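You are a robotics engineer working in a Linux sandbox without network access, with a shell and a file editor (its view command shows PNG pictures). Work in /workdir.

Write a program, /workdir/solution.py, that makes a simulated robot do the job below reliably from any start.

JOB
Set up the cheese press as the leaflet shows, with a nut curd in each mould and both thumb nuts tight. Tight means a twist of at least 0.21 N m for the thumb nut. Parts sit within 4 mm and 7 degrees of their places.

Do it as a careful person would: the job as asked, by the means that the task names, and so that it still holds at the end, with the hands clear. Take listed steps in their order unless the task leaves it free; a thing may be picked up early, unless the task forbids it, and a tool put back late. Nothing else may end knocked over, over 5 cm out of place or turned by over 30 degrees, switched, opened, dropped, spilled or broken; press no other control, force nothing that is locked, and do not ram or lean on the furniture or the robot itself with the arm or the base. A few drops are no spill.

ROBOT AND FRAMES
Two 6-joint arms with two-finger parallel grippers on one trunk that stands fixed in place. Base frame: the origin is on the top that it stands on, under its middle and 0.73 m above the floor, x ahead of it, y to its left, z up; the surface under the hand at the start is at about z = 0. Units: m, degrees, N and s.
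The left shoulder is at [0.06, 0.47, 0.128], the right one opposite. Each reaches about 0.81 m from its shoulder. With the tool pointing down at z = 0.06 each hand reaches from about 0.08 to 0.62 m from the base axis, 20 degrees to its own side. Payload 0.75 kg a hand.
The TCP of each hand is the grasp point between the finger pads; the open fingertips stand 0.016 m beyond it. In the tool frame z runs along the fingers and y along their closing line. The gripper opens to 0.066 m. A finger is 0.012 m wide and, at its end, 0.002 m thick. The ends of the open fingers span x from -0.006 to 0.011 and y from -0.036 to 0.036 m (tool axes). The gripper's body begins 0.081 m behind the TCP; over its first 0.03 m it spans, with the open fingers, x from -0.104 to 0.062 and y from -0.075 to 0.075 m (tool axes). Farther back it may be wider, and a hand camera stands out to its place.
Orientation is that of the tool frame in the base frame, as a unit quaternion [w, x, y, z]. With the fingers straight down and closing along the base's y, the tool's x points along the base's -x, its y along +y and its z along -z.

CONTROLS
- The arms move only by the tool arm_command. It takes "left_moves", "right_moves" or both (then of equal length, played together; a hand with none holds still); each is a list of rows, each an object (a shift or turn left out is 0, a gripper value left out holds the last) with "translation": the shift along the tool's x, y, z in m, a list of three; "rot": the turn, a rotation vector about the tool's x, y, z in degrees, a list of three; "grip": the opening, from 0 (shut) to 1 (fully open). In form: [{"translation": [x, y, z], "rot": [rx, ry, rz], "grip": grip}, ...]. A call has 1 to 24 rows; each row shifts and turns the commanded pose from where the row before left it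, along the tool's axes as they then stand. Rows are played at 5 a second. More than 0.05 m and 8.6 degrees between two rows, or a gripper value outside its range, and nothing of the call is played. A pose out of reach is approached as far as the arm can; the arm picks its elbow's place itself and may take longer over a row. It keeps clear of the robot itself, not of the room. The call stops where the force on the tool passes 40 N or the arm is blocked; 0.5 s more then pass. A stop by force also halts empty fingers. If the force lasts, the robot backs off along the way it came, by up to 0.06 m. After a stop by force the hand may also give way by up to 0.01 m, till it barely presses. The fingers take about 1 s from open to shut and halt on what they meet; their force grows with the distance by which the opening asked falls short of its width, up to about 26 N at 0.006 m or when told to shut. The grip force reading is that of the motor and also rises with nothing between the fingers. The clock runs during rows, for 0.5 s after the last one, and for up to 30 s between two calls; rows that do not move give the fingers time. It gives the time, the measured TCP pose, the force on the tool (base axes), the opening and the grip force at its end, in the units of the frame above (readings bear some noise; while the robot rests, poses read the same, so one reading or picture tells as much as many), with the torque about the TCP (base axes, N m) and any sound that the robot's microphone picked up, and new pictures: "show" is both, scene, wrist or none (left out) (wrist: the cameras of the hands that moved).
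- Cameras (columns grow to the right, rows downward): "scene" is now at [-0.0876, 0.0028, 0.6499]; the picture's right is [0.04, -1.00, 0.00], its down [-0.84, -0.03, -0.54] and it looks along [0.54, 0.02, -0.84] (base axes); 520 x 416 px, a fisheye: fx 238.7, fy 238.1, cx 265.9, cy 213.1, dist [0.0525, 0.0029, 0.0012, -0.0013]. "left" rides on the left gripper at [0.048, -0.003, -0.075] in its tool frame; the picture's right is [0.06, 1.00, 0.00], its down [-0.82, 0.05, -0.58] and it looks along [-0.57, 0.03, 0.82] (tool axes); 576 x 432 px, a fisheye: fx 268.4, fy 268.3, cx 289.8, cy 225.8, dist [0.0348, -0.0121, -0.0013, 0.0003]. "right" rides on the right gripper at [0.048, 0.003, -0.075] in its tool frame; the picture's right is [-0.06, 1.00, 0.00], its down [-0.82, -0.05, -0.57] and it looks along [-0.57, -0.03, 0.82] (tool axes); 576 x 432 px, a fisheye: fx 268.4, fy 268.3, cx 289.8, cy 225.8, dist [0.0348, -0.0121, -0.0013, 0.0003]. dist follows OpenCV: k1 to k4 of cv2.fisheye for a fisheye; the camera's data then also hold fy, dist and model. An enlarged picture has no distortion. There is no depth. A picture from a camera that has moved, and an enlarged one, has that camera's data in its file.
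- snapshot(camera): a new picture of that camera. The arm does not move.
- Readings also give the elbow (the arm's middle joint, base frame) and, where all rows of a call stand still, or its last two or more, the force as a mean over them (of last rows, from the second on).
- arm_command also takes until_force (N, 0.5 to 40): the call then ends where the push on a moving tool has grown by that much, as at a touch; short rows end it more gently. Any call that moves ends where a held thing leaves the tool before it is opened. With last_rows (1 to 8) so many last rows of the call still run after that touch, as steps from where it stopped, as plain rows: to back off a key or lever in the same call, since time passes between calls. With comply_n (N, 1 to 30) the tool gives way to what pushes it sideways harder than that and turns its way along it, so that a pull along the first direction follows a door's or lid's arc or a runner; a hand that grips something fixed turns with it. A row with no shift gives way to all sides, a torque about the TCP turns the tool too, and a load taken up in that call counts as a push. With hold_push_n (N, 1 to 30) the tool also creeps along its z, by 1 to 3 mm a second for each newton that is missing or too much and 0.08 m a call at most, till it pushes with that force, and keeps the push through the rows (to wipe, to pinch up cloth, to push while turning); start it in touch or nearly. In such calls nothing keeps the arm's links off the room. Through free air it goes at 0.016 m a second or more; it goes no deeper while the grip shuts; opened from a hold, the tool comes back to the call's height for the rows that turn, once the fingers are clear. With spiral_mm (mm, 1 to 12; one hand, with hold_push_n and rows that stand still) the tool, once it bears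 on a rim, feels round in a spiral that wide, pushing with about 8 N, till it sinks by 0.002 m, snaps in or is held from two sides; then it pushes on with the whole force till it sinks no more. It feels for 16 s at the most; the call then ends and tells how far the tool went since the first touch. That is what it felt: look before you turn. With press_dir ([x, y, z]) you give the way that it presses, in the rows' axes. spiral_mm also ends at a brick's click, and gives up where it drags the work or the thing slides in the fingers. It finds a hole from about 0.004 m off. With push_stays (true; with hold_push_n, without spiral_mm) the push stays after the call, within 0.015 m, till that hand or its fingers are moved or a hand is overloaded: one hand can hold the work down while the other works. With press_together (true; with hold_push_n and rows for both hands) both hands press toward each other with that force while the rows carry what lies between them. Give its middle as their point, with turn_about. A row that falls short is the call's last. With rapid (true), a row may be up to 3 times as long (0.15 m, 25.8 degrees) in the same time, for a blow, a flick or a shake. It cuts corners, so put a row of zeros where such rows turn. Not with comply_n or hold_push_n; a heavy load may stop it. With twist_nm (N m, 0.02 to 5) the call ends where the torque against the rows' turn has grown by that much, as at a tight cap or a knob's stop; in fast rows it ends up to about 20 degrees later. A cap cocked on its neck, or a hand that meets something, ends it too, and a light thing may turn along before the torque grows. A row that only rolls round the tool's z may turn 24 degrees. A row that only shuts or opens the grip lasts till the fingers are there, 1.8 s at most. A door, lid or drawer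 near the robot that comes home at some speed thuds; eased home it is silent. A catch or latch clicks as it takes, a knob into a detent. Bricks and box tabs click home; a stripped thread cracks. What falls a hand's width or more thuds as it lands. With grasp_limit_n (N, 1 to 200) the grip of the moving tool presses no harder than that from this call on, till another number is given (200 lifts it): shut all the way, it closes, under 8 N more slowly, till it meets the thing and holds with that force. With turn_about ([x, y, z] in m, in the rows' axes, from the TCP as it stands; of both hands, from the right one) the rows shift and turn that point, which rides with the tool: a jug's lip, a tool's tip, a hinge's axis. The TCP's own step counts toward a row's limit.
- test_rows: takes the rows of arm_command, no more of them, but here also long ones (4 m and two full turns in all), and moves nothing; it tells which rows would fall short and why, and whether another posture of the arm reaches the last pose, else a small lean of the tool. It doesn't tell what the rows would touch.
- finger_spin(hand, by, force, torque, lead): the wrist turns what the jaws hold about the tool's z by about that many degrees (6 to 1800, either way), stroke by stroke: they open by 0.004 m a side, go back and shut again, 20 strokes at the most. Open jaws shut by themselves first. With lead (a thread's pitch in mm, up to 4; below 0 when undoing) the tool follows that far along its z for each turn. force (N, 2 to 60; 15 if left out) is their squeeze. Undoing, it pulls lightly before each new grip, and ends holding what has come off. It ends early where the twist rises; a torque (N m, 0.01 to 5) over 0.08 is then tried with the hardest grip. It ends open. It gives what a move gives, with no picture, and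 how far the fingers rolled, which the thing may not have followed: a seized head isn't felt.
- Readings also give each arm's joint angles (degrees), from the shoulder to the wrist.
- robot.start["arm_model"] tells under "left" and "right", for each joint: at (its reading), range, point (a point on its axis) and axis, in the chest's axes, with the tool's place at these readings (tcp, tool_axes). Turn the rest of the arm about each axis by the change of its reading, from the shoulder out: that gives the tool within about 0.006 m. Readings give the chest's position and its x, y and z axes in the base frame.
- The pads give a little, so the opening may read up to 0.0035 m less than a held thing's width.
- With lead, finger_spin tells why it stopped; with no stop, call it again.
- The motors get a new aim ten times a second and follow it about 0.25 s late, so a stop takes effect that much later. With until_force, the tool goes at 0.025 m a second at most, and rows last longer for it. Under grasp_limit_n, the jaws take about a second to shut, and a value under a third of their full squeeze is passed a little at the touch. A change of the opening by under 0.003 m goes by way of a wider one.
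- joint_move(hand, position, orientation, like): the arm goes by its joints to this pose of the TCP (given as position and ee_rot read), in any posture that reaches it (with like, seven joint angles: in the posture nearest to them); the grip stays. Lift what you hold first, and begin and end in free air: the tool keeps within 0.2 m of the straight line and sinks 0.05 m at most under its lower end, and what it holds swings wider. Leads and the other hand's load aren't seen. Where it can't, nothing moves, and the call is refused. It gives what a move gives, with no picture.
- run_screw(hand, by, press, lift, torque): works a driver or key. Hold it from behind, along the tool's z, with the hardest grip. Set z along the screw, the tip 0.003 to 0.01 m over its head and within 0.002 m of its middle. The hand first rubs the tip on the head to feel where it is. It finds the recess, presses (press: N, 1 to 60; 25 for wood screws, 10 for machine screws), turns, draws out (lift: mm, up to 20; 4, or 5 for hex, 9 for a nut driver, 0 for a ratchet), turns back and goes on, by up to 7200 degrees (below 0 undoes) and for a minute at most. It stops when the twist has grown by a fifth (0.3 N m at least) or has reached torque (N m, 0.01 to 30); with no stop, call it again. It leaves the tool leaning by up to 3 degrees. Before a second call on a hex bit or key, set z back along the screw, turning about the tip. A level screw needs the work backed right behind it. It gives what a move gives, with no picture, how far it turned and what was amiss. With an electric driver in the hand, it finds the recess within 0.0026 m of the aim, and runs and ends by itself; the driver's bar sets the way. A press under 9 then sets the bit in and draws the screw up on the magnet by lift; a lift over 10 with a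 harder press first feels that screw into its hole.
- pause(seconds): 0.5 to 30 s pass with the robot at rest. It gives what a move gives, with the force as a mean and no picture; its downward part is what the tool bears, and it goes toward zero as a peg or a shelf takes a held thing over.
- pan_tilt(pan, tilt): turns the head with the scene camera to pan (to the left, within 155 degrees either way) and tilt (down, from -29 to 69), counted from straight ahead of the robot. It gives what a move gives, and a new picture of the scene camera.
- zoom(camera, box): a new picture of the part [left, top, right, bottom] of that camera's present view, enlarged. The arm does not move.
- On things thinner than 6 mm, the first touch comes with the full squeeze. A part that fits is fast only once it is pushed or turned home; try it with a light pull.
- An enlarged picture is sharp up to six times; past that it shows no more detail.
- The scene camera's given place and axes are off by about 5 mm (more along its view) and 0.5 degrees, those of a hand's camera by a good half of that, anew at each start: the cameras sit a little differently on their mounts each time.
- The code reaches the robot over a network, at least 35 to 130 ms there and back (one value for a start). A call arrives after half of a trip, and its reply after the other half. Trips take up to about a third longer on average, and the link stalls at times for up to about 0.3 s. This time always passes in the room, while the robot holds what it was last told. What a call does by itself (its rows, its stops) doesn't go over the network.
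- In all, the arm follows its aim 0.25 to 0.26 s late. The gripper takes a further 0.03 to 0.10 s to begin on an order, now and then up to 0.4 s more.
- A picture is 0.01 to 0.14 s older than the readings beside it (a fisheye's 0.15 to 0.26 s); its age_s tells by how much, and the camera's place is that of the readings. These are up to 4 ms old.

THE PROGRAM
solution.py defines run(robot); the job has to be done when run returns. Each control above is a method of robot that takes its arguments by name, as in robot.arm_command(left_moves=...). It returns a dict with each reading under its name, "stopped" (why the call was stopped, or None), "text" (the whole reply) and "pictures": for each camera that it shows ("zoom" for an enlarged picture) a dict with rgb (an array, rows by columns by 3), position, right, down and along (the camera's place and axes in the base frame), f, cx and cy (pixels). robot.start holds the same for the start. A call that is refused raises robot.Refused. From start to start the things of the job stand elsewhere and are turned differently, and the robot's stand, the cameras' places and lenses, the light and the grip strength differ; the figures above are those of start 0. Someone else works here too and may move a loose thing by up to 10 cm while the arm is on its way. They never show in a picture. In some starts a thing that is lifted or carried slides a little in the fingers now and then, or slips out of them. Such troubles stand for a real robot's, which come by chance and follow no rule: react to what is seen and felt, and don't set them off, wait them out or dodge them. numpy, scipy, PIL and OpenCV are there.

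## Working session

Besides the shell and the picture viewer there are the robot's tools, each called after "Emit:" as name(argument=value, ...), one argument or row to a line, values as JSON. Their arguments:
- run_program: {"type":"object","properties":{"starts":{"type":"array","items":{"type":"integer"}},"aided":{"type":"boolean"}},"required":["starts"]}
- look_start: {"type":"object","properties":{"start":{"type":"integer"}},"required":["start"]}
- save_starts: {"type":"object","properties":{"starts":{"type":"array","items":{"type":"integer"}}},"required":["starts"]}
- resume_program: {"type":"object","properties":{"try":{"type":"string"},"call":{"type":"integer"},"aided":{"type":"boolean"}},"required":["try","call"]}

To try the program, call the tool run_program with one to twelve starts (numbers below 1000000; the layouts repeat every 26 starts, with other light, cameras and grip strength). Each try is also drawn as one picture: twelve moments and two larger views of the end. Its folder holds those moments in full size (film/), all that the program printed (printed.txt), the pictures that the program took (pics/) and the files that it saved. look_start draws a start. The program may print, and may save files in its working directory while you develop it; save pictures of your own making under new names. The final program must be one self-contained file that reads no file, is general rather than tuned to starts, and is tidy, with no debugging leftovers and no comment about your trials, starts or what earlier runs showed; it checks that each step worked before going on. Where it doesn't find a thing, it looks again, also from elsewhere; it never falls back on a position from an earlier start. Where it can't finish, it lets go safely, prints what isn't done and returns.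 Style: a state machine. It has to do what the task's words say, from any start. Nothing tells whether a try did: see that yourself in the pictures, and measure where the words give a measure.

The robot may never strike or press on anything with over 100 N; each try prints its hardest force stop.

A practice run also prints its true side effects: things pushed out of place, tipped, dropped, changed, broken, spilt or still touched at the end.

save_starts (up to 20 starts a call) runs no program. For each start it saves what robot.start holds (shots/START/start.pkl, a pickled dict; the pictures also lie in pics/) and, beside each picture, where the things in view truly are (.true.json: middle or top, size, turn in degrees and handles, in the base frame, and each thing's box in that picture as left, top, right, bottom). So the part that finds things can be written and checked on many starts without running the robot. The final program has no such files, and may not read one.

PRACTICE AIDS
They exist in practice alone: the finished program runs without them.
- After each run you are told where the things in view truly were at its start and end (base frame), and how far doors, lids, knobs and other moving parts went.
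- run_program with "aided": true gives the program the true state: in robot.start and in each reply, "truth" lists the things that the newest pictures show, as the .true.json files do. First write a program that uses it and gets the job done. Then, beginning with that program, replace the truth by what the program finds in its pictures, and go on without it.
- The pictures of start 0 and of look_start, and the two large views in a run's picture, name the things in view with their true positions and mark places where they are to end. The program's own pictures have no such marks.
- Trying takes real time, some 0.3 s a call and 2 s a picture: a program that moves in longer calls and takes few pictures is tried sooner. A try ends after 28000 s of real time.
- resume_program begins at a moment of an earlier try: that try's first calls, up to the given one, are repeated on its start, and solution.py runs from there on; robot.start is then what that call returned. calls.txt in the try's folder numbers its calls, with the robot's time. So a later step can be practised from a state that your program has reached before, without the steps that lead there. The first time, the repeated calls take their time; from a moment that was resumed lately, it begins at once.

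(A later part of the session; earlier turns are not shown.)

View /workdir/v/a.png

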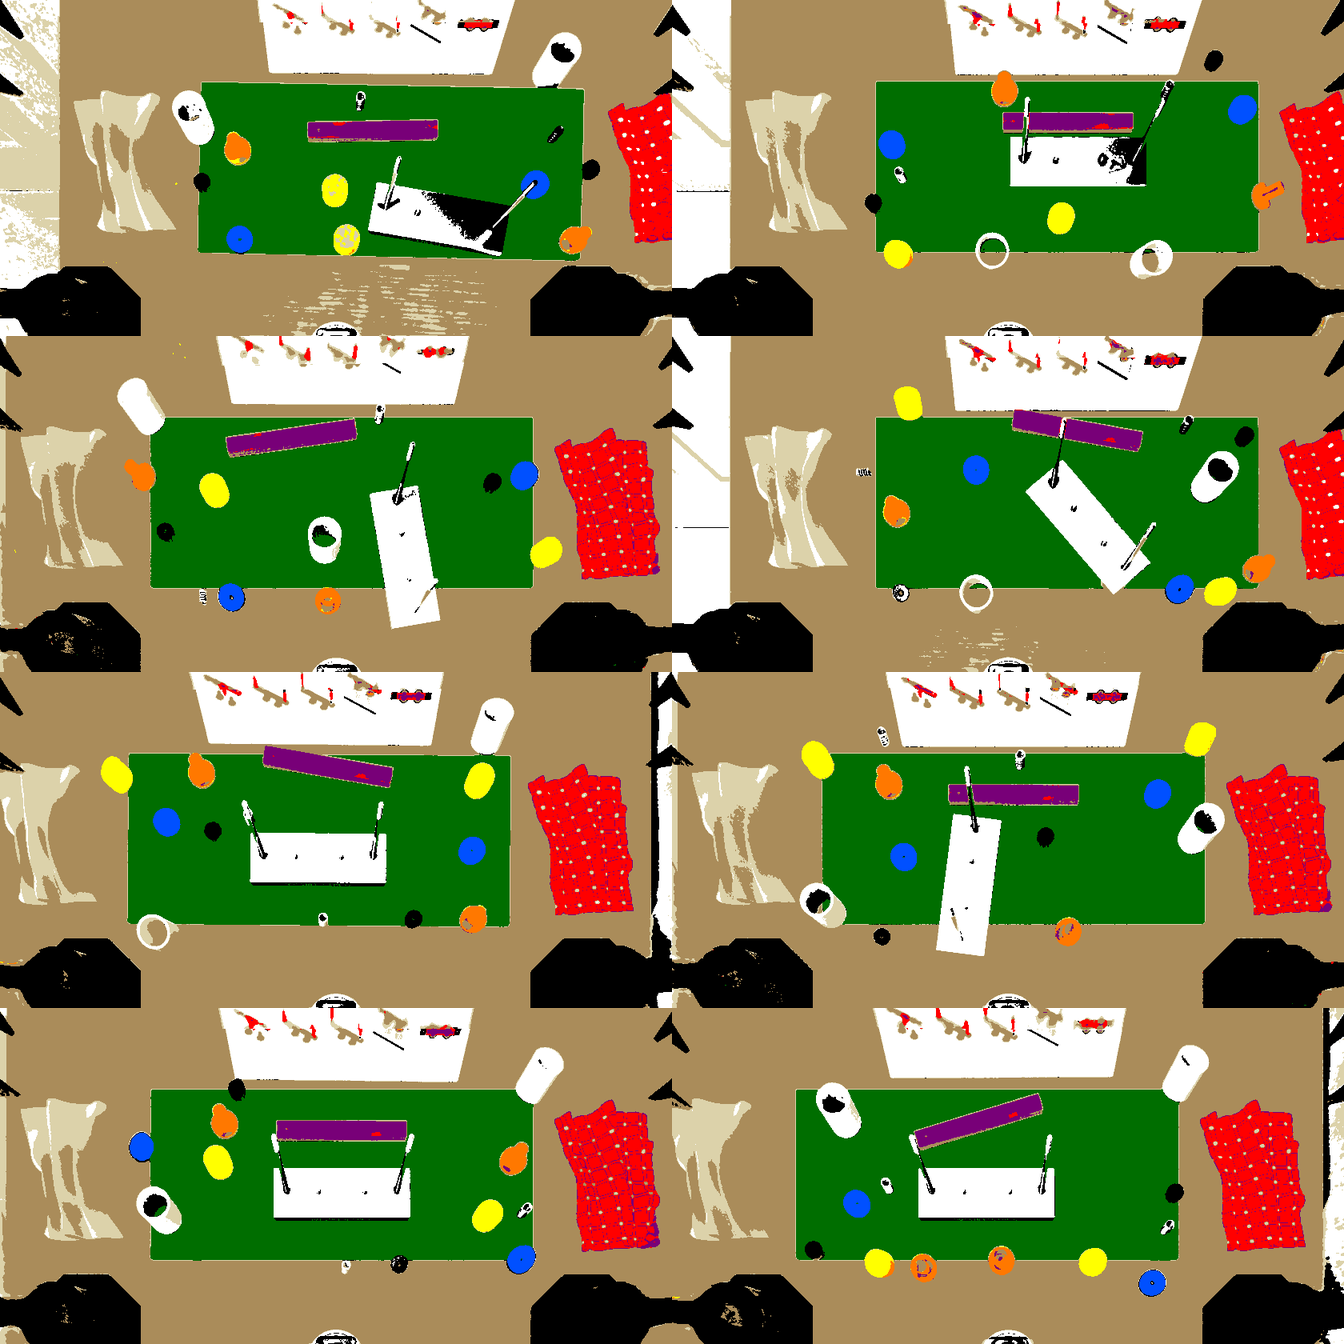

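```bash
cd /workdir && ls . src exp && wc -l src/* && cat src/1_geometry.py src/2_parts.py
```

```text
.:
build.py
dev.py
exp
mont.py
pics
runs
shots
solution.py
src
start0
sub.py
v

exp:
a.py
aid.py
collect.py
defl.py
det.py
e1.py
e2.py
e3.py
fing.py
g.py
head.py
mk.py
nut.py
nut2.py
reach.py
reg.pkl
sur.pkl
t1.py
t2.py
t3.py
trace.py
x.py

src:
1_geometry.py
2_parts.py
3_vision.py
4_table.py
5_arm.py
6_plan.py
7_job.py
  214 src/1_geometry.py
  116 src/2_parts.py
  256 src/3_vision.py
  188 src/4_table.py
  177 src/5_arm.py
  168 src/6_plan.py
  263 src/7_job.py
 1382 total
"""Sets up the nut cheese press: discs, moulds, curds, followers, cross bar, springs, thumb nuts.

The scene camera maps the table. The arms' readings are some degrees off, so each picture of a
hand's camera is fitted to that map, which tells where the hand truly is, and the part between the
fingers is measured in the same way. A state machine (class Job) takes the parts in the leaflet's
order and checks each step. Lengths are in m, angles in degrees, poses are 4 x 4 matrices.
"""
import itertools
from collections import Counter, namedtuple

import cv2
import numpy as np
from scipy import ndimage
from scipy.optimize import linprog
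from scipy.spatial import cKDTree
from scipy.spatial.transform import Rotation

MM = 0.001
X, Y, Z = np.eye(3)


class Setback(Exception):
    """A step did not work; the message says what was seen or felt."""


# ---------------------------------------------------------------- geometry

def norm(v):
    return np.linalg.norm(v, axis=-1)


def unit(v):
    v = np.asarray(v, float)
    return v / np.maximum(norm(v), 1e-12)[..., None]


def wrap(angle):
    return (angle + 180.0) % 360.0 - 180.0


def heading(v):
    return np.degrees(np.arctan2(v[1], v[0]))


def angle_between(a, b):
    return np.degrees(np.arctan2(norm(np.cross(a, b)), np.dot(a, b)))


def turn(vector):
    """The rotation matrix of a rotation vector."""
    return cv2.Rodrigues(np.radians(np.asarray(vector, float)))[0]


def turn_vector(matrix):
    return Rotation.from_matrix(matrix[:3, :3]).as_rotvec(degrees=True)


def swing(a, b):
    """The shortest rotation that takes direction a to direction b."""
    axis = np.cross(unit(a), unit(b))
    return turn(unit(axis if norm(axis) > 1e-9 else np.cross(a, [0.6, 0.8, 0])) * angle_between(a, b))


def frame(rotation=np.eye(3), place=(0, 0, 0)):
    pose = np.eye(4)
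    pose[:3, :3], pose[:3, 3] = rotation, place
    return pose


def shifted(pose, by):
    return frame(pose[:3, :3], pose[:3, 3] + by)


def about(rotation, pivot):
    return frame(rotation, pivot - rotation @ pivot)


def inverse(pose):
    return frame(pose[:3, :3].T, -pose[:3, :3].T @ pose[:3, 3])


def moved(pose, points):
    return np.asarray(points) @ pose[:3, :3].T + pose[:3, 3]


def ring(count):
    angles = np.arange(count) * 2 * np.pi / count
    return np.stack([np.cos(angles), np.sin(angles), 0 * angles], 1)


def ramp(value, zero, one):
    return np.clip((value - zero) / (one - zero), 0, 1)


# ---------------------------------------------------------------- shapes
# A shape gives its visible edges as rows of point, step along the edge and outward direction
# (zero at a crease), tells which sight lines it blocks, and has points on its skin.

def line_edge(a, b, outward):
    count = max(2, int(norm(b - a) / (2 * MM)))
    points = a + (np.arange(count)[:, None] + 0.5) / count * (b - a)
    return np.hstack([points, np.tile(np.r_[(b - a) / count, outward], (count, 1))])


def slab(start, step, low, high):
    """The stretch of start + t * step that lies between low and high."""
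    step = np.where(np.abs(step) < 1e-12, 1e-12, step)
    a, b = (low - start) / step, (high - start) / step
    return np.minimum(a, b), np.maximum(a, b)


class Tube:
    """An upright cylinder with a bore and bevelled ends; its measures are given in mm."""

    def __init__(self, radius, low, high, bore=0, bevels=(0, 0), x=0, outside=True):
        self.radius, self.low, self.high, self.bore = radius * MM, low * MM, high * MM, bore * MM
        self.bevels, self.centre, self.outside = np.array(bevels) * MM, X * x * MM, outside

    def corners(self):
        """Radius, height, the normals (radial, up) of the faces that meet, and if it is a crease."""
        for radius, side in [(self.radius, 1)] * self.outside + [(self.bore, -1)] * bool(self.bore):
            for height, up, bevel in zip((self.low, self.high), (-1, 1), self.bevels):
                if bevel:
                    yield radius, height - up * bevel, (side, 0), (side, up), up > 0
                    yield radius - side * bevel, height, (side, up), (0, up), False
                else:
                    yield radius, height, (side, 0), (0, up), True

    def edges(self, eye):
        eye = eye - self.centre
        radial = ring(64)
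        rows = []
        for radius, height, first, second, crease in self.corners():
            points = radius * radial + height * Z
            normals = [n[0] * radial + n[1] * Z for n in (first, second)]
            facing = [((eye - points) * n).sum(1) > 0 for n in normals]
            outline = facing[0] ^ facing[1]
            step = np.cross(Z, radial) * radius * 2 * np.pi / len(radial)
            row = np.hstack([points, step, sum(normals) * outline[:, None]])
            rows.append(row[outline | (facing[0] & crease)])
        if self.outside and norm(eye[:2]) > self.radius:
            spread = np.degrees(np.arccos(self.radius / norm(eye[:2])))
            for side in (-1, 1):
                out = turn(Z * (heading(eye) + side * spread))[:, 0]
                rows.append(line_edge(self.radius * out + (self.low + self.bevels[0]) * Z,
                                      self.radius * out + (self.high - self.bevels[1]) * Z, out))
        return np.vstack(rows) + np.r_[self.centre, np.zeros(6)]

    def blocks(self, eye, points):
        start, step = eye - self.centre, points - eye
        a, b = (step[:, :2] ** 2).sum(1) + 1e-15, step[:, :2] @ start[:2]

        def within(radius):
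            root = np.sqrt(np.maximum(b * b - a * (start[:2] @ start[:2] - radius ** 2), 0))
            return (-b - root) / a, (-b + root) / a

        skin = 0.15 * MM
        enter, leave = slab(start[2], step[:, 2], self.low + self.bevels[0] + skin,
                            self.high - self.bevels[1] - skin)
        outer = within(self.radius - skin)
        enter = np.maximum(np.maximum(enter, outer[0]), 0)
        leave = np.minimum(np.minimum(leave, outer[1]), 1)
        inner = within(self.bore + skin)
        return (enter < leave) & ~((inner[0] <= enter) & (leave <= inner[1]))

    def skin(self):
        levels = np.linspace(self.low, self.high, 2 + int((self.high - self.low) / (10 * MM)))
        rim = self.radius * ring(16 if self.radius > 10 * MM else 6)
        return np.vstack([self.centre + rim + level * Z for level in levels])


class Block:
    """A box that stands on z = 0; its measures are given in mm. Unless `whole`, only its top is seen."""

    def __init__(self, length, width, height, rounding=0, whole=False):
        self.half = np.array([length, width, 0]) * MM / 2
        self.height, self.rounding, self.whole = height * MM, rounding * MM, whole

    def edges(self, eye):
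        rows = []
        for out in (X, Y, -X, -Y):
            along = np.cross(Z, out)
            along = along * (abs(along @ self.half) - 2 * self.rounding)
            middle = out * self.half + self.height * Z - 0.3 * self.rounding * (out + Z)
            facing = (eye - middle) @ out > 0
            rows.append(line_edge(middle - along, middle + along, out * (not facing)))
            if facing and self.whole:
                middle = middle - (self.height - 0.6 * self.rounding) * Z
                rows.append(line_edge(middle - along, middle + along, -Z))
        return np.vstack(rows)

    def blocks(self, eye, points):
        skin = 0.3 * self.rounding + 0.15 * MM
        enter, leave = slab(eye, points - eye, skin - self.half, self.half + self.height * Z - skin)
        return np.maximum(enter.max(1), 0) < np.minimum(leave.min(1), 1)

    def skin(self):
        spans = [np.linspace(-h, h, 2 + int(h / (6 * MM))) for h in self.half[:2]]
        return np.array([(x, y, self.height) for x in spans[0] for y in spans[1]])


class Wires:
    """Fixed straight edges, each as start, end and outward direction."""

    def __init__(self, lines):
        self.rows = np.vstack([line_edge(*line) for line in lines])

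    def edges(self, eye):
        return self.rows

    def blocks(self, eye, points):
        return np.zeros(len(points), bool)


# ---------------------------------------------------------------- the parts

PLATE, PIN_X, ROD_X, ROD_TOP = 16, 41, 100, 146  # measures of the press base, mm
BOARD_TOP = 10 * MM

SHAPES = {
    "board": [Block(720, 320, 10, rounding=2)],
    "leaflet": [Block(420, 326, 1)],
    "base": [Block(250, 90, PLATE, rounding=1.5)]
    + [Tube(4, PLATE, PLATE + 8, bevels=(0, 1), x=side * PIN_X) for side in (-1, 1)]
    + [Tube(4, PLATE, ROD_TOP, bevels=(0, 1.2), x=side * ROD_X) for side in (-1, 1)],
    "disc": [Tube(24, 0, 10, bore=4.7, bevels=(1, 1))],
    "mould": [Tube(29, 0, 50, bore=25, bevels=(1, 1))],
    "curd": [Tube(23, 0, 28, bevels=(2, 2))],
    "follower": [Tube(24.2, 0, 10, bevels=(1, 0)), Tube(12, 10, 36, bevels=(0, 0.8))],
    "bar": [Block(240, 30, 12, rounding=0.5, whole=True)]
    + [Tube(12, 0, 12, bore=4.5, x=side * ROD_X, outside=False) for side in (-1, 1)],
    "spring": [Tube(8.3, 0, 24, bore=6.5, bevels=(1, 1))],
    "nut": [Tube(15.7, 0, 16, bore=4.4, bevels=(1, 1))],
}

# In mm: the width at the grip, the grip's height on the part, the seat along the base and above its
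# underside, the height at which the part meets what guides it, and how far off it may then be.
# `guide` names the part on which it is centred.
Part = namedtuple("Part", "width grip x seat entry play guide")
PARTS = {
    "disc": Part(48, 5.5, PIN_X, PLATE, PLATE + 8, 0.9, None),
    "mould": Part(58, 35, PIN_X, PLATE, PLATE + 10, 1.2, "disc"),
    "curd": Part(46, 20, PIN_X, PLATE + 10, PLATE + 50, 1.5, "mould"),
    "follower": Part(24, 23, PIN_X, PLATE + 38, PLATE + 50, 1.1, "mould"),
    "bar": Part(30, 5.5, 0, PLATE + 74, ROD_TOP, 0.7, None),
    "spring": Part(17, 16, ROD_X, PLATE + 86, ROD_TOP, 1.4, None),
    "nut": Part(31, 6.5, ROD_X, PLATE + 110, ROD_TOP, 0.8, None),
}
STEPS = [(kind, end) for kind in PARTS for end in ((0,) if kind == "bar" else (-1, 1))]


class Thing:
    """A part and its pose; the origin is the middle of its underside, z is its axis."""

    def __init__(self, kind, pose, shapes=None):
        self.kind, self.pose, self.shapes = kind, pose, shapes or SHAPES[kind]

    @property
    def foot(self):
        return self.pose[:3, 3]

    @property
    def axis(self):
        return self.pose[:3, 2]

    @property
    def height(self):
        return max(s.high if isinstance(s, Tube) else s.height for s in self.shapes)

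    @property
    def middle(self):
        return self.foot + self.axis * self.height / 2

    def at(self, pose):
        return Thing(self.kind, pose, self.shapes)

    def flipped(self):
        return self.at(self.pose @ about(turn(Y * 180), Z * self.height / 2))

    def skin(self):
        return moved(self.pose, np.vstack([shape.skin() for shape in self.shapes]))

    def edges(self, eye):
        rows = np.vstack([shape.edges(moved(inverse(self.pose), eye)) for shape in self.shapes])
        rows = (rows.reshape(-1, 3) @ self.pose[:3, :3].T).reshape(-1, 9)
        return rows + np.r_[self.foot, np.zeros(6)]

    def blocks(self, eye, points):
        back = inverse(self.pose)
        eye, points = moved(back, eye), moved(back, points)
        return np.any([shape.blocks(eye, points) for shape in self.shapes], axis=0)


# ---------------------------------------------------------------- the gripper
# Points of a finger in mm: x and z in the tool frame, y outward from its tip.

FINGER_EDGES = [((-2.0, 0.26, 14), (-25.1, 6.7, -50), (-1, 0, 0)),
                ((9.3, 3.75, 14), (17.6, 22.0, -28), (1, 1, 0))]
FINGER_LUMPS = [[(-2, 0, 16), (9, 0, 16), (9, 3, 16), (-29, 7, -58), (-29, 28, -58), (20, 5, -40), (20, 27, -40)],
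                [(x, y, z) for y in (6, 29) for x, z in ((20, -39), (29, -46), (31, -55), (22, -80), (-22, -80), (-22, -58))]]
# Boxes round the gripper, as low and high corner in mm: those of a finger, and those of its body.
FINGER_BOXES = [((-3, 0, 10), (10, 5, 16)), ((-7, 0, 0), (12, 10, 10)), ((-13, 1, -15), (15, 16, 0)),
                ((-18, 3, -30), (18, 23, -15)), ((-29, 4, -81), (31, 29, -30))]
BODY_BOXES = [((-22, -75, -111), (22, 75, -81)), ((20, -24, -130), (75, 24, -73)),
              ((-106, -28, -150), (-20, 28, -96)), ((-35, -35, -235), (35, 35, -111))]


def finger_points(points, side, opening):
    return (np.array(points) * MM + Y * opening / 2) * [1, side, 1]


def finger_edges(opening):
    return Wires([(*finger_points((a, b), side, opening), np.array(out) * [1, side, 1])
                  for side in (-1, 1) for a, b, out in FINGER_EDGES])


def gripper_boxes(opening):
    fingers = [np.sort(finger_points(FINGER_BOXES, side, opening), axis=1) for side in (-1, 1)]
    return np.vstack([*fingers, np.array(BODY_BOXES) * MM])


def mask_fingers(view, tool, opening):
    for side, lump in itertools.product((-1, 1), FINGER_LUMPS):
        corners = moved(tool, finger_points(lump, side, opening))
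        points = np.vstack([np.linspace(a, b, 6) for a, b in itertools.combinations(corners, 2)])
        hull = cv2.convexHull(np.int32(view.project(points)))
        cv2.fillConvexPoly(view.usable, hull, 0)
        cv2.polylines(view.usable, [hull], True, 0, 5)
```

```bash
cd /workdir && cat src/3_vision.py
```

```text
# ---------------------------------------------------------------- pictures

# Colours as logarithms of brightness, of red over green and of green over blue, counted from the board's.
PALETTE = [("board", 0, 0, 0), ("board", -0.7, 0.02, 0), ("wood", 0.36, 0.28, 0.08), ("wood", -0.4, 0.32, 0.11),
           ("cloth", 0.2, 0.2, 0.03), ("cloth", -0.3, 0.75, -0.02), ("cloth", 0.1, 0.42, -0.04),
           ("grey", 0.35, 0.17, -0.07), ("grey", -0.7, 0.16, -0.1), ("disc", 0, -0.29, -0.47),
           ("curd", 0.7, 0.22, 0.15), ("curd", 0.1, 0.29, 0.28), ("follower", -0.12, 0.47, 0.29), ("bar", -0.55, 0.5, 0.1)]
COLOUR_NAMES = np.array([entry[0] for entry in PALETTE])


def tones(rgb):
    return np.log(rgb + 12) @ np.float32([(1 / 3, 1, 0), (1 / 3, -1, 1), (1 / 3, 0, -1)])


def nearest_colours(rgb, green):
    """The numbers of the palette's colours, given the board's tones in that camera."""
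    weights = np.float32([0.1, 1, 1])
    palette = np.float32([entry[1:] for entry in PALETTE]) * weights
    return ((tones(rgb) - green) * weights @ palette.T - (palette ** 2).sum(1) / 2).argmax(-1)


def coloured_like(kind, numbers):
    return (COLOUR_NAMES == (kind if kind in COLOUR_NAMES else "grey"))[numbers]


class View:
    """A picture with the lens and the pose of its camera; `usable` masks the pixels to trust."""

    def __init__(self, picture, camera=None):
        self.camera, self.image = camera, np.float32(picture["rgb"])
        axes = np.array([picture["right"], picture["down"], picture["along"]]).T
        self.pose = self.given = frame(Rotation.from_matrix(axes).as_matrix(), picture["position"])
        self.focal = np.array([picture["f"], picture.get("fy", picture["f"])])
        self.centre = np.array([picture["cx"], picture["cy"]])
        self.size = np.array(self.image.shape[1::-1])
        self.usable = np.ones(self.image.shape[:2], np.uint8)
        self.angles = np.radians(np.linspace(0, 85, 851))
        self.radii = np.tan(self.angles)
        if picture.get("model") == "fisheye":
            self.radii = self.angles * np.polyval([*picture["dist"][::-1], 1], self.angles ** 2)
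            rows, columns = np.indices(self.usable.shape)
            self.usable[np.hypot(columns - self.centre[0], rows - self.centre[1]) > 0.48 * self.size[0]] = 0

    @property
    def eye(self):
        return self.pose[:3, 3]

    def project(self, points):
        local = moved(inverse(self.pose), points)
        radius = np.interp(np.arctan2(norm(local[..., :2]), local[..., 2]), self.angles, self.radii)
        return self.centre + self.focal * unit(local[..., :2]) * radius[..., None]

    def rays(self, pixels):
        flat = (np.asarray(pixels) - self.centre) / self.focal
        angle = np.interp(norm(flat), self.radii, self.angles)[..., None]
        return np.concatenate([unit(flat) * np.sin(angle), np.cos(angle)], -1) @ self.pose[:3, :3].T

    def on_level(self, pixels, height):
        rays = self.rays(pixels)
        return self.eye + rays * ((height - self.eye[2]) / np.minimum(rays[..., 2:], -1e-3))

    def shows(self, pixels):
        inside = np.all((pixels > 2) & (pixels < self.size - 3), axis=-1)
        index = np.int32(np.clip(pixels + 0.5, 0, self.size - 1))
        return inside & (self.usable[index[..., 1], index[..., 0]] > 0)

    def zoom(self, robot, pixel):
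        """A new picture round a pixel, six times enlarged, from this view's camera as it stands."""
        half = self.size[0] // 12 + 1
        middle = np.int32(np.clip(pixel, half, self.size - half))
        box = [*(middle - half).tolist(), *(middle + half).tolist()]
        view = View(robot.zoom(camera=self.camera, box=box)["pictures"]["zoom"])
        view.pose = self.pose @ inverse(self.given) @ view.given
        return view

    def colours(self, pixels, blur=0):
        image = cv2.GaussianBlur(self.image, (0, 0), blur) if blur else self.image
        return cv2.remap(image, np.float32(pixels), None, cv2.INTER_LINEAR, borderMode=cv2.BORDER_REPLICATE)


class Chart:
    """The table as seen from one place, cell by cell: its colours, and the cells that no known thing explains."""

    CELL = 1.5 * MM
    POINTS = np.mgrid[-0.03:0.69:CELL, -0.66:0.66:CELL, BOARD_TOP:1].transpose(1, 2, 3, 0)[:, :, 0]

    def __init__(self, wide, closeups=()):
        self.views, self.eye = list(closeups) or [wide], wide.eye
        rgb, self.open = np.zeros(self.POINTS.shape, np.float32), np.zeros(self.POINTS.shape[:2], bool)
        for view in [wide, *closeups]:
            coarse = np.float32(view.project(self.POINTS[::4, ::4] + 1.5 * self.CELL * (X + Y)))
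            pixels = cv2.resize(coarse, None, fx=4, fy=4)[:len(rgb), :rgb.shape[1]]
            shown = cv2.remap(view.usable, pixels, None, cv2.INTER_NEAREST) > 0
            rgb[shown] = view.colours(pixels, blur=0.5 if view is wide else 1.2)[shown]
            self.open |= shown
        hues = tones(rgb[self.open][::7])
        self.green = np.median(hues[np.abs(hues[:, 1] - np.percentile(hues[:, 1], 10)) < 0.05], axis=0)
        self.numbers = nearest_colours(rgb, self.green)

    def cells(self, points):
        rays = points - self.eye
        spots = self.eye + rays * (BOARD_TOP - self.eye[2]) / np.minimum(rays[..., 2:], -MM)
        return np.int32(np.round((spots - self.POINTS[0, 0])[..., :2] / self.CELL))

    def window(self, low, high):
        return tuple(slice(*np.clip((a, b), 0, size)) for a, b, size in zip(low, high, self.open.shape))

    def outline(self, thing):
        """A window of cells round a thing, and those in it that the thing covers."""
        cells = self.cells(thing.skin())
        window = self.window(cells.min(0) - 12, cells.max(0) + 12)
        behind = self.eye + 1.3 * (self.POINTS[window] - self.eye)
        return window, thing.blocks(self.eye, behind.reshape(-1, 3)).reshape(behind.shape[:2])

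    def explain(self, thing):
        window, covered = self.outline(thing)
        if covered.any():
            self.open[window] &= ~ndimage.binary_dilation(covered)

    def hides(self, thing):
        window, covered = self.outline(thing)
        return (covered & self.open[window]).sum() <= 0.6 * covered.sum()

    def matches(self, thing, reach, count=1):
        """The places within reach where a thing's colour fills its outline and ends there, as score and thing."""
        window, covered = self.outline(thing)
        if not covered.any():
            return [(0.0, thing)]
        low, high, steps = np.array([s.start for s in window]), np.array([s.stop for s in window]), int(reach / self.CELL)
        around = self.window(low - steps, high + steps)
        known = np.float32(self.open[around])
        coloured = known * coloured_like(thing.kind, self.numbers[around])

        def share(cells):
            hits, seen = (cv2.matchTemplate(image, np.float32(cells), cv2.TM_CCORR) for image in (coloured, known))
            return hits / np.maximum(0.8 * seen + 0.2 * cells.sum(), 1)

        scores = share(covered) - share(ndimage.binary_dilation(covered, iterations=3) & ~covered)
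        found = []
        for _ in range(count):
            peak = np.unravel_index(scores.argmax(), scores.shape)
            shift = (np.add(peak, [s.start for s in around]) - low) * self.CELL
            shift *= (self.eye[2] - thing.middle[2]) / (self.eye[2] - BOARD_TOP) if thing.kind in PARTS else 1
            found.append((float(scores[peak]), thing.at(shifted(thing.pose, np.r_[shift, 0]))))
            cv2.circle(scores, (int(peak[1]), int(peak[0])), 14, -1.0, -1)
        return found


# ---------------------------------------------------------------- fitting shapes to pictures

class Probes:
    """Points on the visible edges of things, each with the picture's edges found across it."""

    PEAKS = 5

    def __init__(self, view, things, others, pivot, spread, spacing):
        edges = np.vstack([thing.edges(view.eye) for thing in things])
        pixels = view.project(edges[:, :3])
        along = view.project(edges[:, :3] + edges[:, 3:6] / 2) - view.project(edges[:, :3] - edges[:, 3:6] / 2)
        keep = view.shows(pixels)
        keep &= np.diff(np.cumsum(norm(along) * keep) // spacing, prepend=0) > 0
        for thing in [*things, *others]:
            keep[keep] = ~thing.blocks(view.eye, edges[keep, :3])
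        edges, pixels, along = edges[keep], pixels[keep], unit(along[keep])
        points = edges[:, :3]
        normals = along[:, ::-1] * [1, -1]
        slope = np.stack([((view.project(points + axis * 1e-4) - pixels) * normals).sum(1) / 1e-4
                          for axis in (X, Y, Z)], 1)
        self.pixels, self.normals = pixels, normals
        self.slopes = np.hstack([slope, np.radians(np.cross(points - pivot, slope))]) @ spread
        self.offsets = self.strengths = np.zeros((0, self.PEAKS))
        if len(points):
            self.search(view, along)

    def search(self, view, along):
        reach = int(np.clip(3 * np.percentile(norm(self.slopes), 80) + 4, 7, 60))
        steps = np.arange(-reach, reach + 1.0)
        lines = self.pixels[:, None] + steps[:, None] * self.normals[:, None]
        colours = np.mean([view.colours(lines + s * along[:, None]) for s in (-1.5, 0, 1.5)], axis=0)
        mean = ndimage.gaussian_filter1d(colours, 1.0, axis=1)
        change = ndimage.gaussian_filter1d(colours, 0.8, axis=1, order=1)
        shade = (change * unit(mean + 1)).sum(2)
        hue = np.sqrt(np.maximum((change ** 2).sum(2) - shade ** 2, 0))
        contrast = np.hypot(shade, 3 * hue)
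        left, middle, right = contrast[:, :-2], contrast[:, 1:-1], contrast[:, 2:]
        sharp = (contrast - 0.7 * ndimage.grey_opening(contrast, size=(1, 7))) / (norm(mean) + 40)
        strength = (sharp ** 2 / (sharp ** 2 + 0.025 ** 2) * view.shows(lines))[:, 1:-1]
        strength *= (middle > left) & (middle >= right)
        offset = steps[1:-1] + 0.5 * (left - right) / np.minimum(left - 2 * middle + right, -1e-6)
        best = np.argsort(-strength, axis=1)[:, :self.PEAKS]
        self.offsets = np.clip(np.take_along_axis(offset, best, 1), -99, 99)
        self.strengths = np.take_along_axis(strength, best, 1)


def leeway(shift, tilt, axes=np.eye(3)):
    """How far a pose may be off: shifts (mm) along and turns about the given axes."""
    sizes = np.r_[np.ones(3) * shift * MM, np.ones(3) * tilt]
    return np.kron(np.eye(2), axes[:3, :3]) * sizes


class Fit:
    """The rigid motion that lays the edges of `things` onto those in the views.

    `spread` (see leeway) says how far they may be off, turning about `pivot`; `others` may hide
    them. `support` is the share of their edges that was found, `variance` what is left of the spread.
    """

    def __init__(self, views, things, spread, pivot, others=(), starts=40, spacing=5):
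        random = np.random.default_rng(0)
        state = np.zeros(6)
        for share, count in ((1, starts), (0.25, starts // 4), (0.05, 1)):
            motion = self.motion_of(spread @ state, pivot)
            placed = [thing.at(motion @ thing.pose) for thing in things]
            self.probes = [Probes(v, placed, others, moved(motion, pivot), spread * share, spacing) for v in views]
            slopes, offsets, strengths = (np.vstack([getattr(p, name) for p in self.probes])
                                          for name in ("slopes", "offsets", "strengths"))
            self.count = len(slopes)
            if self.count < 8:
                self.motion, self.support, self.variance, self.strain = np.eye(4), 0.0, spread @ spread.T, 0.0
                return
            trials = random.normal(size=(max(count, 1), 6)) * share
            trials[0] = 0
            step, found, stiffness = self.settle(slopes / share, offsets, strengths, state, trials,
                                                 max(1.5, 0.6 * np.median(norm(slopes))))
            state = state + step
        self.motion = self.motion_of(spread @ state, pivot)
        self.found = found
        self.support = float(found.mean())
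        self.variance = spread @ np.linalg.inv(stiffness) @ spread.T
        self.strain = float(norm(state))

    def move_cameras(self, views):
        """Takes the things to be where the map has them, and the cameras to be off."""
        for view in views:
            view.pose = inverse(self.motion) @ view.pose

    @staticmethod
    def motion_of(change, pivot):
        return shifted(about(turn(change[3:]), pivot), change[:3])

    @staticmethod
    def settle(slopes, offsets, strengths, state, trials, widest):
        """Draws each trial toward the nearest edges, ever more narrowly, and keeps the best."""
        products = (slopes[:, :, None] * slopes[:, None]).reshape(-1, 36)
        for width in [*np.geomspace(widest, 0.7, 8), 0.7, 0.7]:
            gaps = offsets - (trials @ slopes.T)[..., None]
            near = strengths * np.exp(-0.5 * np.minimum((gaps / width) ** 2, 50))
            pull = near / (near.sum(2, keepdims=True) + 0.2) / (2 * width ** 2)
            stiffness = (pull.sum(2) @ products).reshape(-1, 6, 6) + np.eye(6)
            force = (pull * gaps).sum(2) @ slopes - state - trials
            trials = trials + np.linalg.solve(stiffness, force[..., None])[..., 0]
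        found = (strengths * np.exp(-0.5 * np.minimum(gaps ** 2, 50))).max(2)
        best = np.argmax(found.sum(1) - ((state + trials) ** 2).sum(1))
        return trials[best], found[best], stiffness[best]
```

```bash
cd /workdir && cat src/4_table.py
```

```text
# ---------------------------------------------------------------- the map of the table

Sighting = namedtuple("Sighting", "score thing")


def best_of(sightings, count=1):
    return sorted(itertools.starmap(Sighting, sightings), key=lambda sighting: -sighting.score)[:count]


class Table:
    """What is known of the room: board, press base, leaflet, the loose parts and the seated ones."""

    def __init__(self, robot):
        self.robot = robot
        self.board = self.base = self.leaflet = self.overview = None
        self.loose, self.seated = [], {}

    @property
    def press(self):
        return [self.base, *self.seated.values()]

    @property
    def things(self):
        return [self.board, *self.press, *self.loose]

    def beyond(self, thing, points):
        """How far points lie outside the outline of the board or the base; below zero inside it."""
        gaps = np.abs(moved(inverse(thing.pose), points)[..., :2]) - thing.shapes[0].half[:2]
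        return norm(np.maximum(gaps, 0)) + np.minimum(gaps.max(-1), 0)

    def ground(self, points, margin=0.0):
        height = BOARD_TOP * (self.beyond(self.board, points) < margin)
        plate = points[..., 2] - moved(inverse(self.base.pose), points)[..., 2] + PLATE * MM
        return np.where(self.beyond(self.base, points) < margin, plate, height)

    def obstacles(self, without=()):
        trunk = Tube(60, 0, 400).skin()
        skins = [thing.skin() for thing in [*self.press, *self.loose] if thing not in without]
        return np.vstack([trunk, self.leaflet.skin(), *skins])

    def seat(self, step):
        """The pose at which a part belongs; what goes over a disc or into a mould follows that."""
        kind, end = step
        place = np.array([end * PARTS[kind].x, 0, PARTS[kind].seat]) * MM
        guide = self.seated.get((PARTS[kind].guide, end))
        if guide:
            place[:2] = moved(inverse(self.base.pose), guide.foot)[:2]
        return self.base.pose @ frame(place=place)

    # Finding things

    def survey(self):
        """Maps everything anew with the scene camera."""
        wide = View(self.robot.pan_tilt(pan=0, tilt=57)["pictures"]["scene"], "scene")
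        if self.overview:
            wide.pose = self.overview.pose @ inverse(self.overview.given) @ wide.given
        self.read(wide, [wide.zoom(self.robot, wide.project(X * x) + (column, 0))
                         for x in (0.17, 0.4) for column in (-120, -40, 40, 120)])

    def read(self, wide, closeups):
        if not self.overview:
            self.board = self.find_board(Chart(wide, closeups))
            fit = Fit(closeups, [self.board], leeway([6, 6, 9], 0.6), wide.eye, starts=60, spacing=10)
            if fit.support < 0.3:
                raise Setback("the prep board is not to be seen")
            fit.move_cameras([wide, *closeups])
        self.overview, chart = wide, Chart(wide, closeups)
        self.board = self.refined(chart, self.board, leeway([2, 2, 0.01], [0.001, 0.001, 0.3])).thing
        self.find_press(chart)
        self.find_leaflet(chart)
        for thing in [*self.press, self.leaflet]:
            chart.explain(thing)
        for kind in ("bar", "disc", "curd", "follower", "mould", "nut", "spring"):
            self.find_loose(chart, kind)

    def refined(self, chart, thing, spread, starts=12):
        others = [other for other in self.things if other and other.kind != thing.kind]
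        fit = Fit(chart.views, [thing], spread, thing.middle if thing.kind in PARTS else thing.foot, others, starts)
        return Sighting(fit.support, thing.at(fit.motion @ thing.pose))

    @staticmethod
    def find_board(chart):
        patches, count = ndimage.label(ndimage.binary_opening(coloured_like("board", chart.numbers), iterations=2))
        if not count:
            raise Setback("the prep board is not to be seen")
        largest = patches == np.bincount(patches[patches > 0]).argmax()
        middle, sides, yaw = cv2.minAreaRect(np.float32(chart.POINTS[largest][:, :2]))
        return Thing("board", frame(turn(Z * (yaw + 90 * (sides[0] < sides[1]))), (*middle, 0)))

    def find_leaflet(self, chart):
        standing = frame(turn(Z * -90) @ turn(X * 54.7), self.board.foot + 0.18 * X) @ frame(place=0.163 * Y)
        start = self.leaflet or Thing("leaflet", standing)
        turned = [start.at(about(turn(Z * yaw), start.foot) @ start.pose) for yaw in ([0] if self.leaflet else range(-6, 7, 2))]
        (_, leaflet), = best_of(chart.matches(thing, 0.1)[0] for thing in turned)
        self.leaflet = self.refined(chart, leaflet, leeway([4, 4, 0.1], [0.3, 0.3, 1])).thing

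    def find_press(self, chart):
        """Finds the base, or follows it with all that is on it."""
        if not self.base or not self.follow_press(chart.views, leeway([3, 3, 0.3], [0.3, 0.3, 1])):
            flat = [Thing("base", frame(turn(Z * yaw), self.board.foot + BOARD_TOP * Z), SHAPES["base"][:1]) for yaw in range(0, 180, 4)]
            guesses = [Thing("base", thing.pose) for _, thing in best_of((chart.matches(thing, 0.4)[0] for thing in flat), 3)]
            (score, base), = best_of(self.refined(chart, guess, leeway([3, 3, 0.3], [0.5, 0.5, 2]), 40) for guess in guesses)
            if score < 0.3:
                raise Setback("the press base is not to be seen")
            self.base = self.base or base
            ends = frame(turn(Z * 180 * (base.pose[:3, 0] @ self.base.pose[:3, 0] < 0)))
            self.move_press(base.pose @ ends @ inverse(self.base.pose))

    def follow_press(self, views, spread, others=()):
        fit = Fit(views, self.press, spread, self.base.foot, [*self.loose, *others], starts=12)
        if fit.support > 0.4:
            self.move_press(fit.motion)
        return fit.support > 0.4

    def move_press(self, motion):
        for thing in self.press:
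            thing.pose = motion @ thing.pose

    def find_loose(self, chart, kind):
        """Finds the parts of a kind that are not seated. One that is hidden now is taken to be where it was seen."""
        count = sum(step[0] == kind and step not in self.seated for step in STEPS)
        hidden = [(1.0, part) for part in self.loose if part.kind == kind and chart.hides(part)]
        self.loose = [part for part in self.loose if part.kind != kind]
        if not count:
            return
        samples = [Thing(kind, frame(turn(Z * yaw), self.board.foot + BOARD_TOP * Z)) for yaw in range(0, 180, 4 if kind == "bar" else 180)]
        hints = best_of((match for sample in samples for match in chart.matches(sample, 0.7, 3 * count - 2)), 2 * count)
        found = [self.identify(chart, hint) for score, hint in hints if score > 0.15]
        for score, part in best_of(found + hidden, 9):
            if score > 0.8 and count and all(norm(part.middle - other.middle) > 15 * MM for other in self.loose):
                self.loose.append(part)
                chart.explain(part)
                part.score = score
                count -= 1

    def identify(self, chart, hint):
        """How a part rests near the place of a hint: standing, leaning on an edge, or lying."""
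        best = Sighting(0.0, hint)
        _, hint = chart.matches(hint, 0.025)[0]
        for postures in (self.standing, self.lying):
            for colour, guess in best_of((chart.matches(thing, 0.012)[0] for thing in postures(hint)), 3):
                support, part = self.refined(chart, guess, resting_leeway(guess, 1.5))
                best, = best_of([best, (chart.matches(part, 0)[0][0] + support, part)])
            if best.score > 1.4 and hint.kind != "spring":
                break
        return best

    def standing(self, hint):
        """The ways in which a part stands on its underside about there: on the lowest plane over the ground."""
        shape, upright = hint.shapes[0], frame(hint.pose[:3, :3], hint.foot * [1, 1, 0])
        if isinstance(shape, Tube):
            sole = (ring(24) * np.linspace(0.05, 0.95, 10)[:, None, None] * shape.radius).reshape(-1, 3)
        else:
            sole = np.mgrid[-1:1:60j, -1:1:10j, 0:1].reshape(3, -1).T * shape.half @ upright[:3, :3].T
        planes = []
        for nudge in np.vstack([0 * X, ring(4) * 6 * MM]):
            foot = upright[:3, 3] + nudge
            ground = self.ground(foot + sole)
            plane = Z * ground[0] if np.ptp(ground) < MM else linprog(Z, -(sole + Z), -ground, bounds=(None, None)).x
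            if all(norm((plane - other) * [0.03, 0.03, 1]) > 2 * MM for other in planes):
                planes.append(plane)
                rotation = swing(Z, Z - plane * [1, 1, 0]) @ upright[:3, :3]
                if isinstance(shape, Tube):
                    rotation = turn(Z * heading(-plane)) @ turn(Y * angle_between(Z, rotation[:, 2]))
                yield hint.at(frame(rotation, foot + plane * Z))

    def lying(self, hint):
        """The ways in which a part lies toppled about there."""
        if hint.kind == "bar":
            rotations = [hint.pose[:3, :3] @ turn(X * 90)]
        elif hint.kind == "follower":
            rotations = [turn(Y * 180)] + [turn(Z * yaw) @ turn(Y * 115) for yaw in range(0, 360, 15)]
        else:
            rotations = [turn(Z * yaw) @ turn(Y * 90) for yaw in range(0, 180, 15)]
        for rotation in rotations:
            part = hint.at(frame(rotation, hint.middle - rotation[:, 2] * hint.height / 2))
            yield part.at(shifted(part.pose, Z * (self.ground(part.middle) - part.skin()[:, 2].min())))


def resting_leeway(part, shift):
    """How far a resting part may be off its supposed pose, given a doubt in mm about its place."""
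    if part.axis[2] > 0.9995:
        return leeway([shift, shift, 0.1], [0.1, 0.1, shift])
    if abs(part.axis[2]) < 0.5:
        return leeway([shift, shift, 0.3], [0.5, 0.5, shift * (1 if part.kind == "bar" else 4)])
    return leeway([shift, shift, 0.5], shift * 1.5)
```

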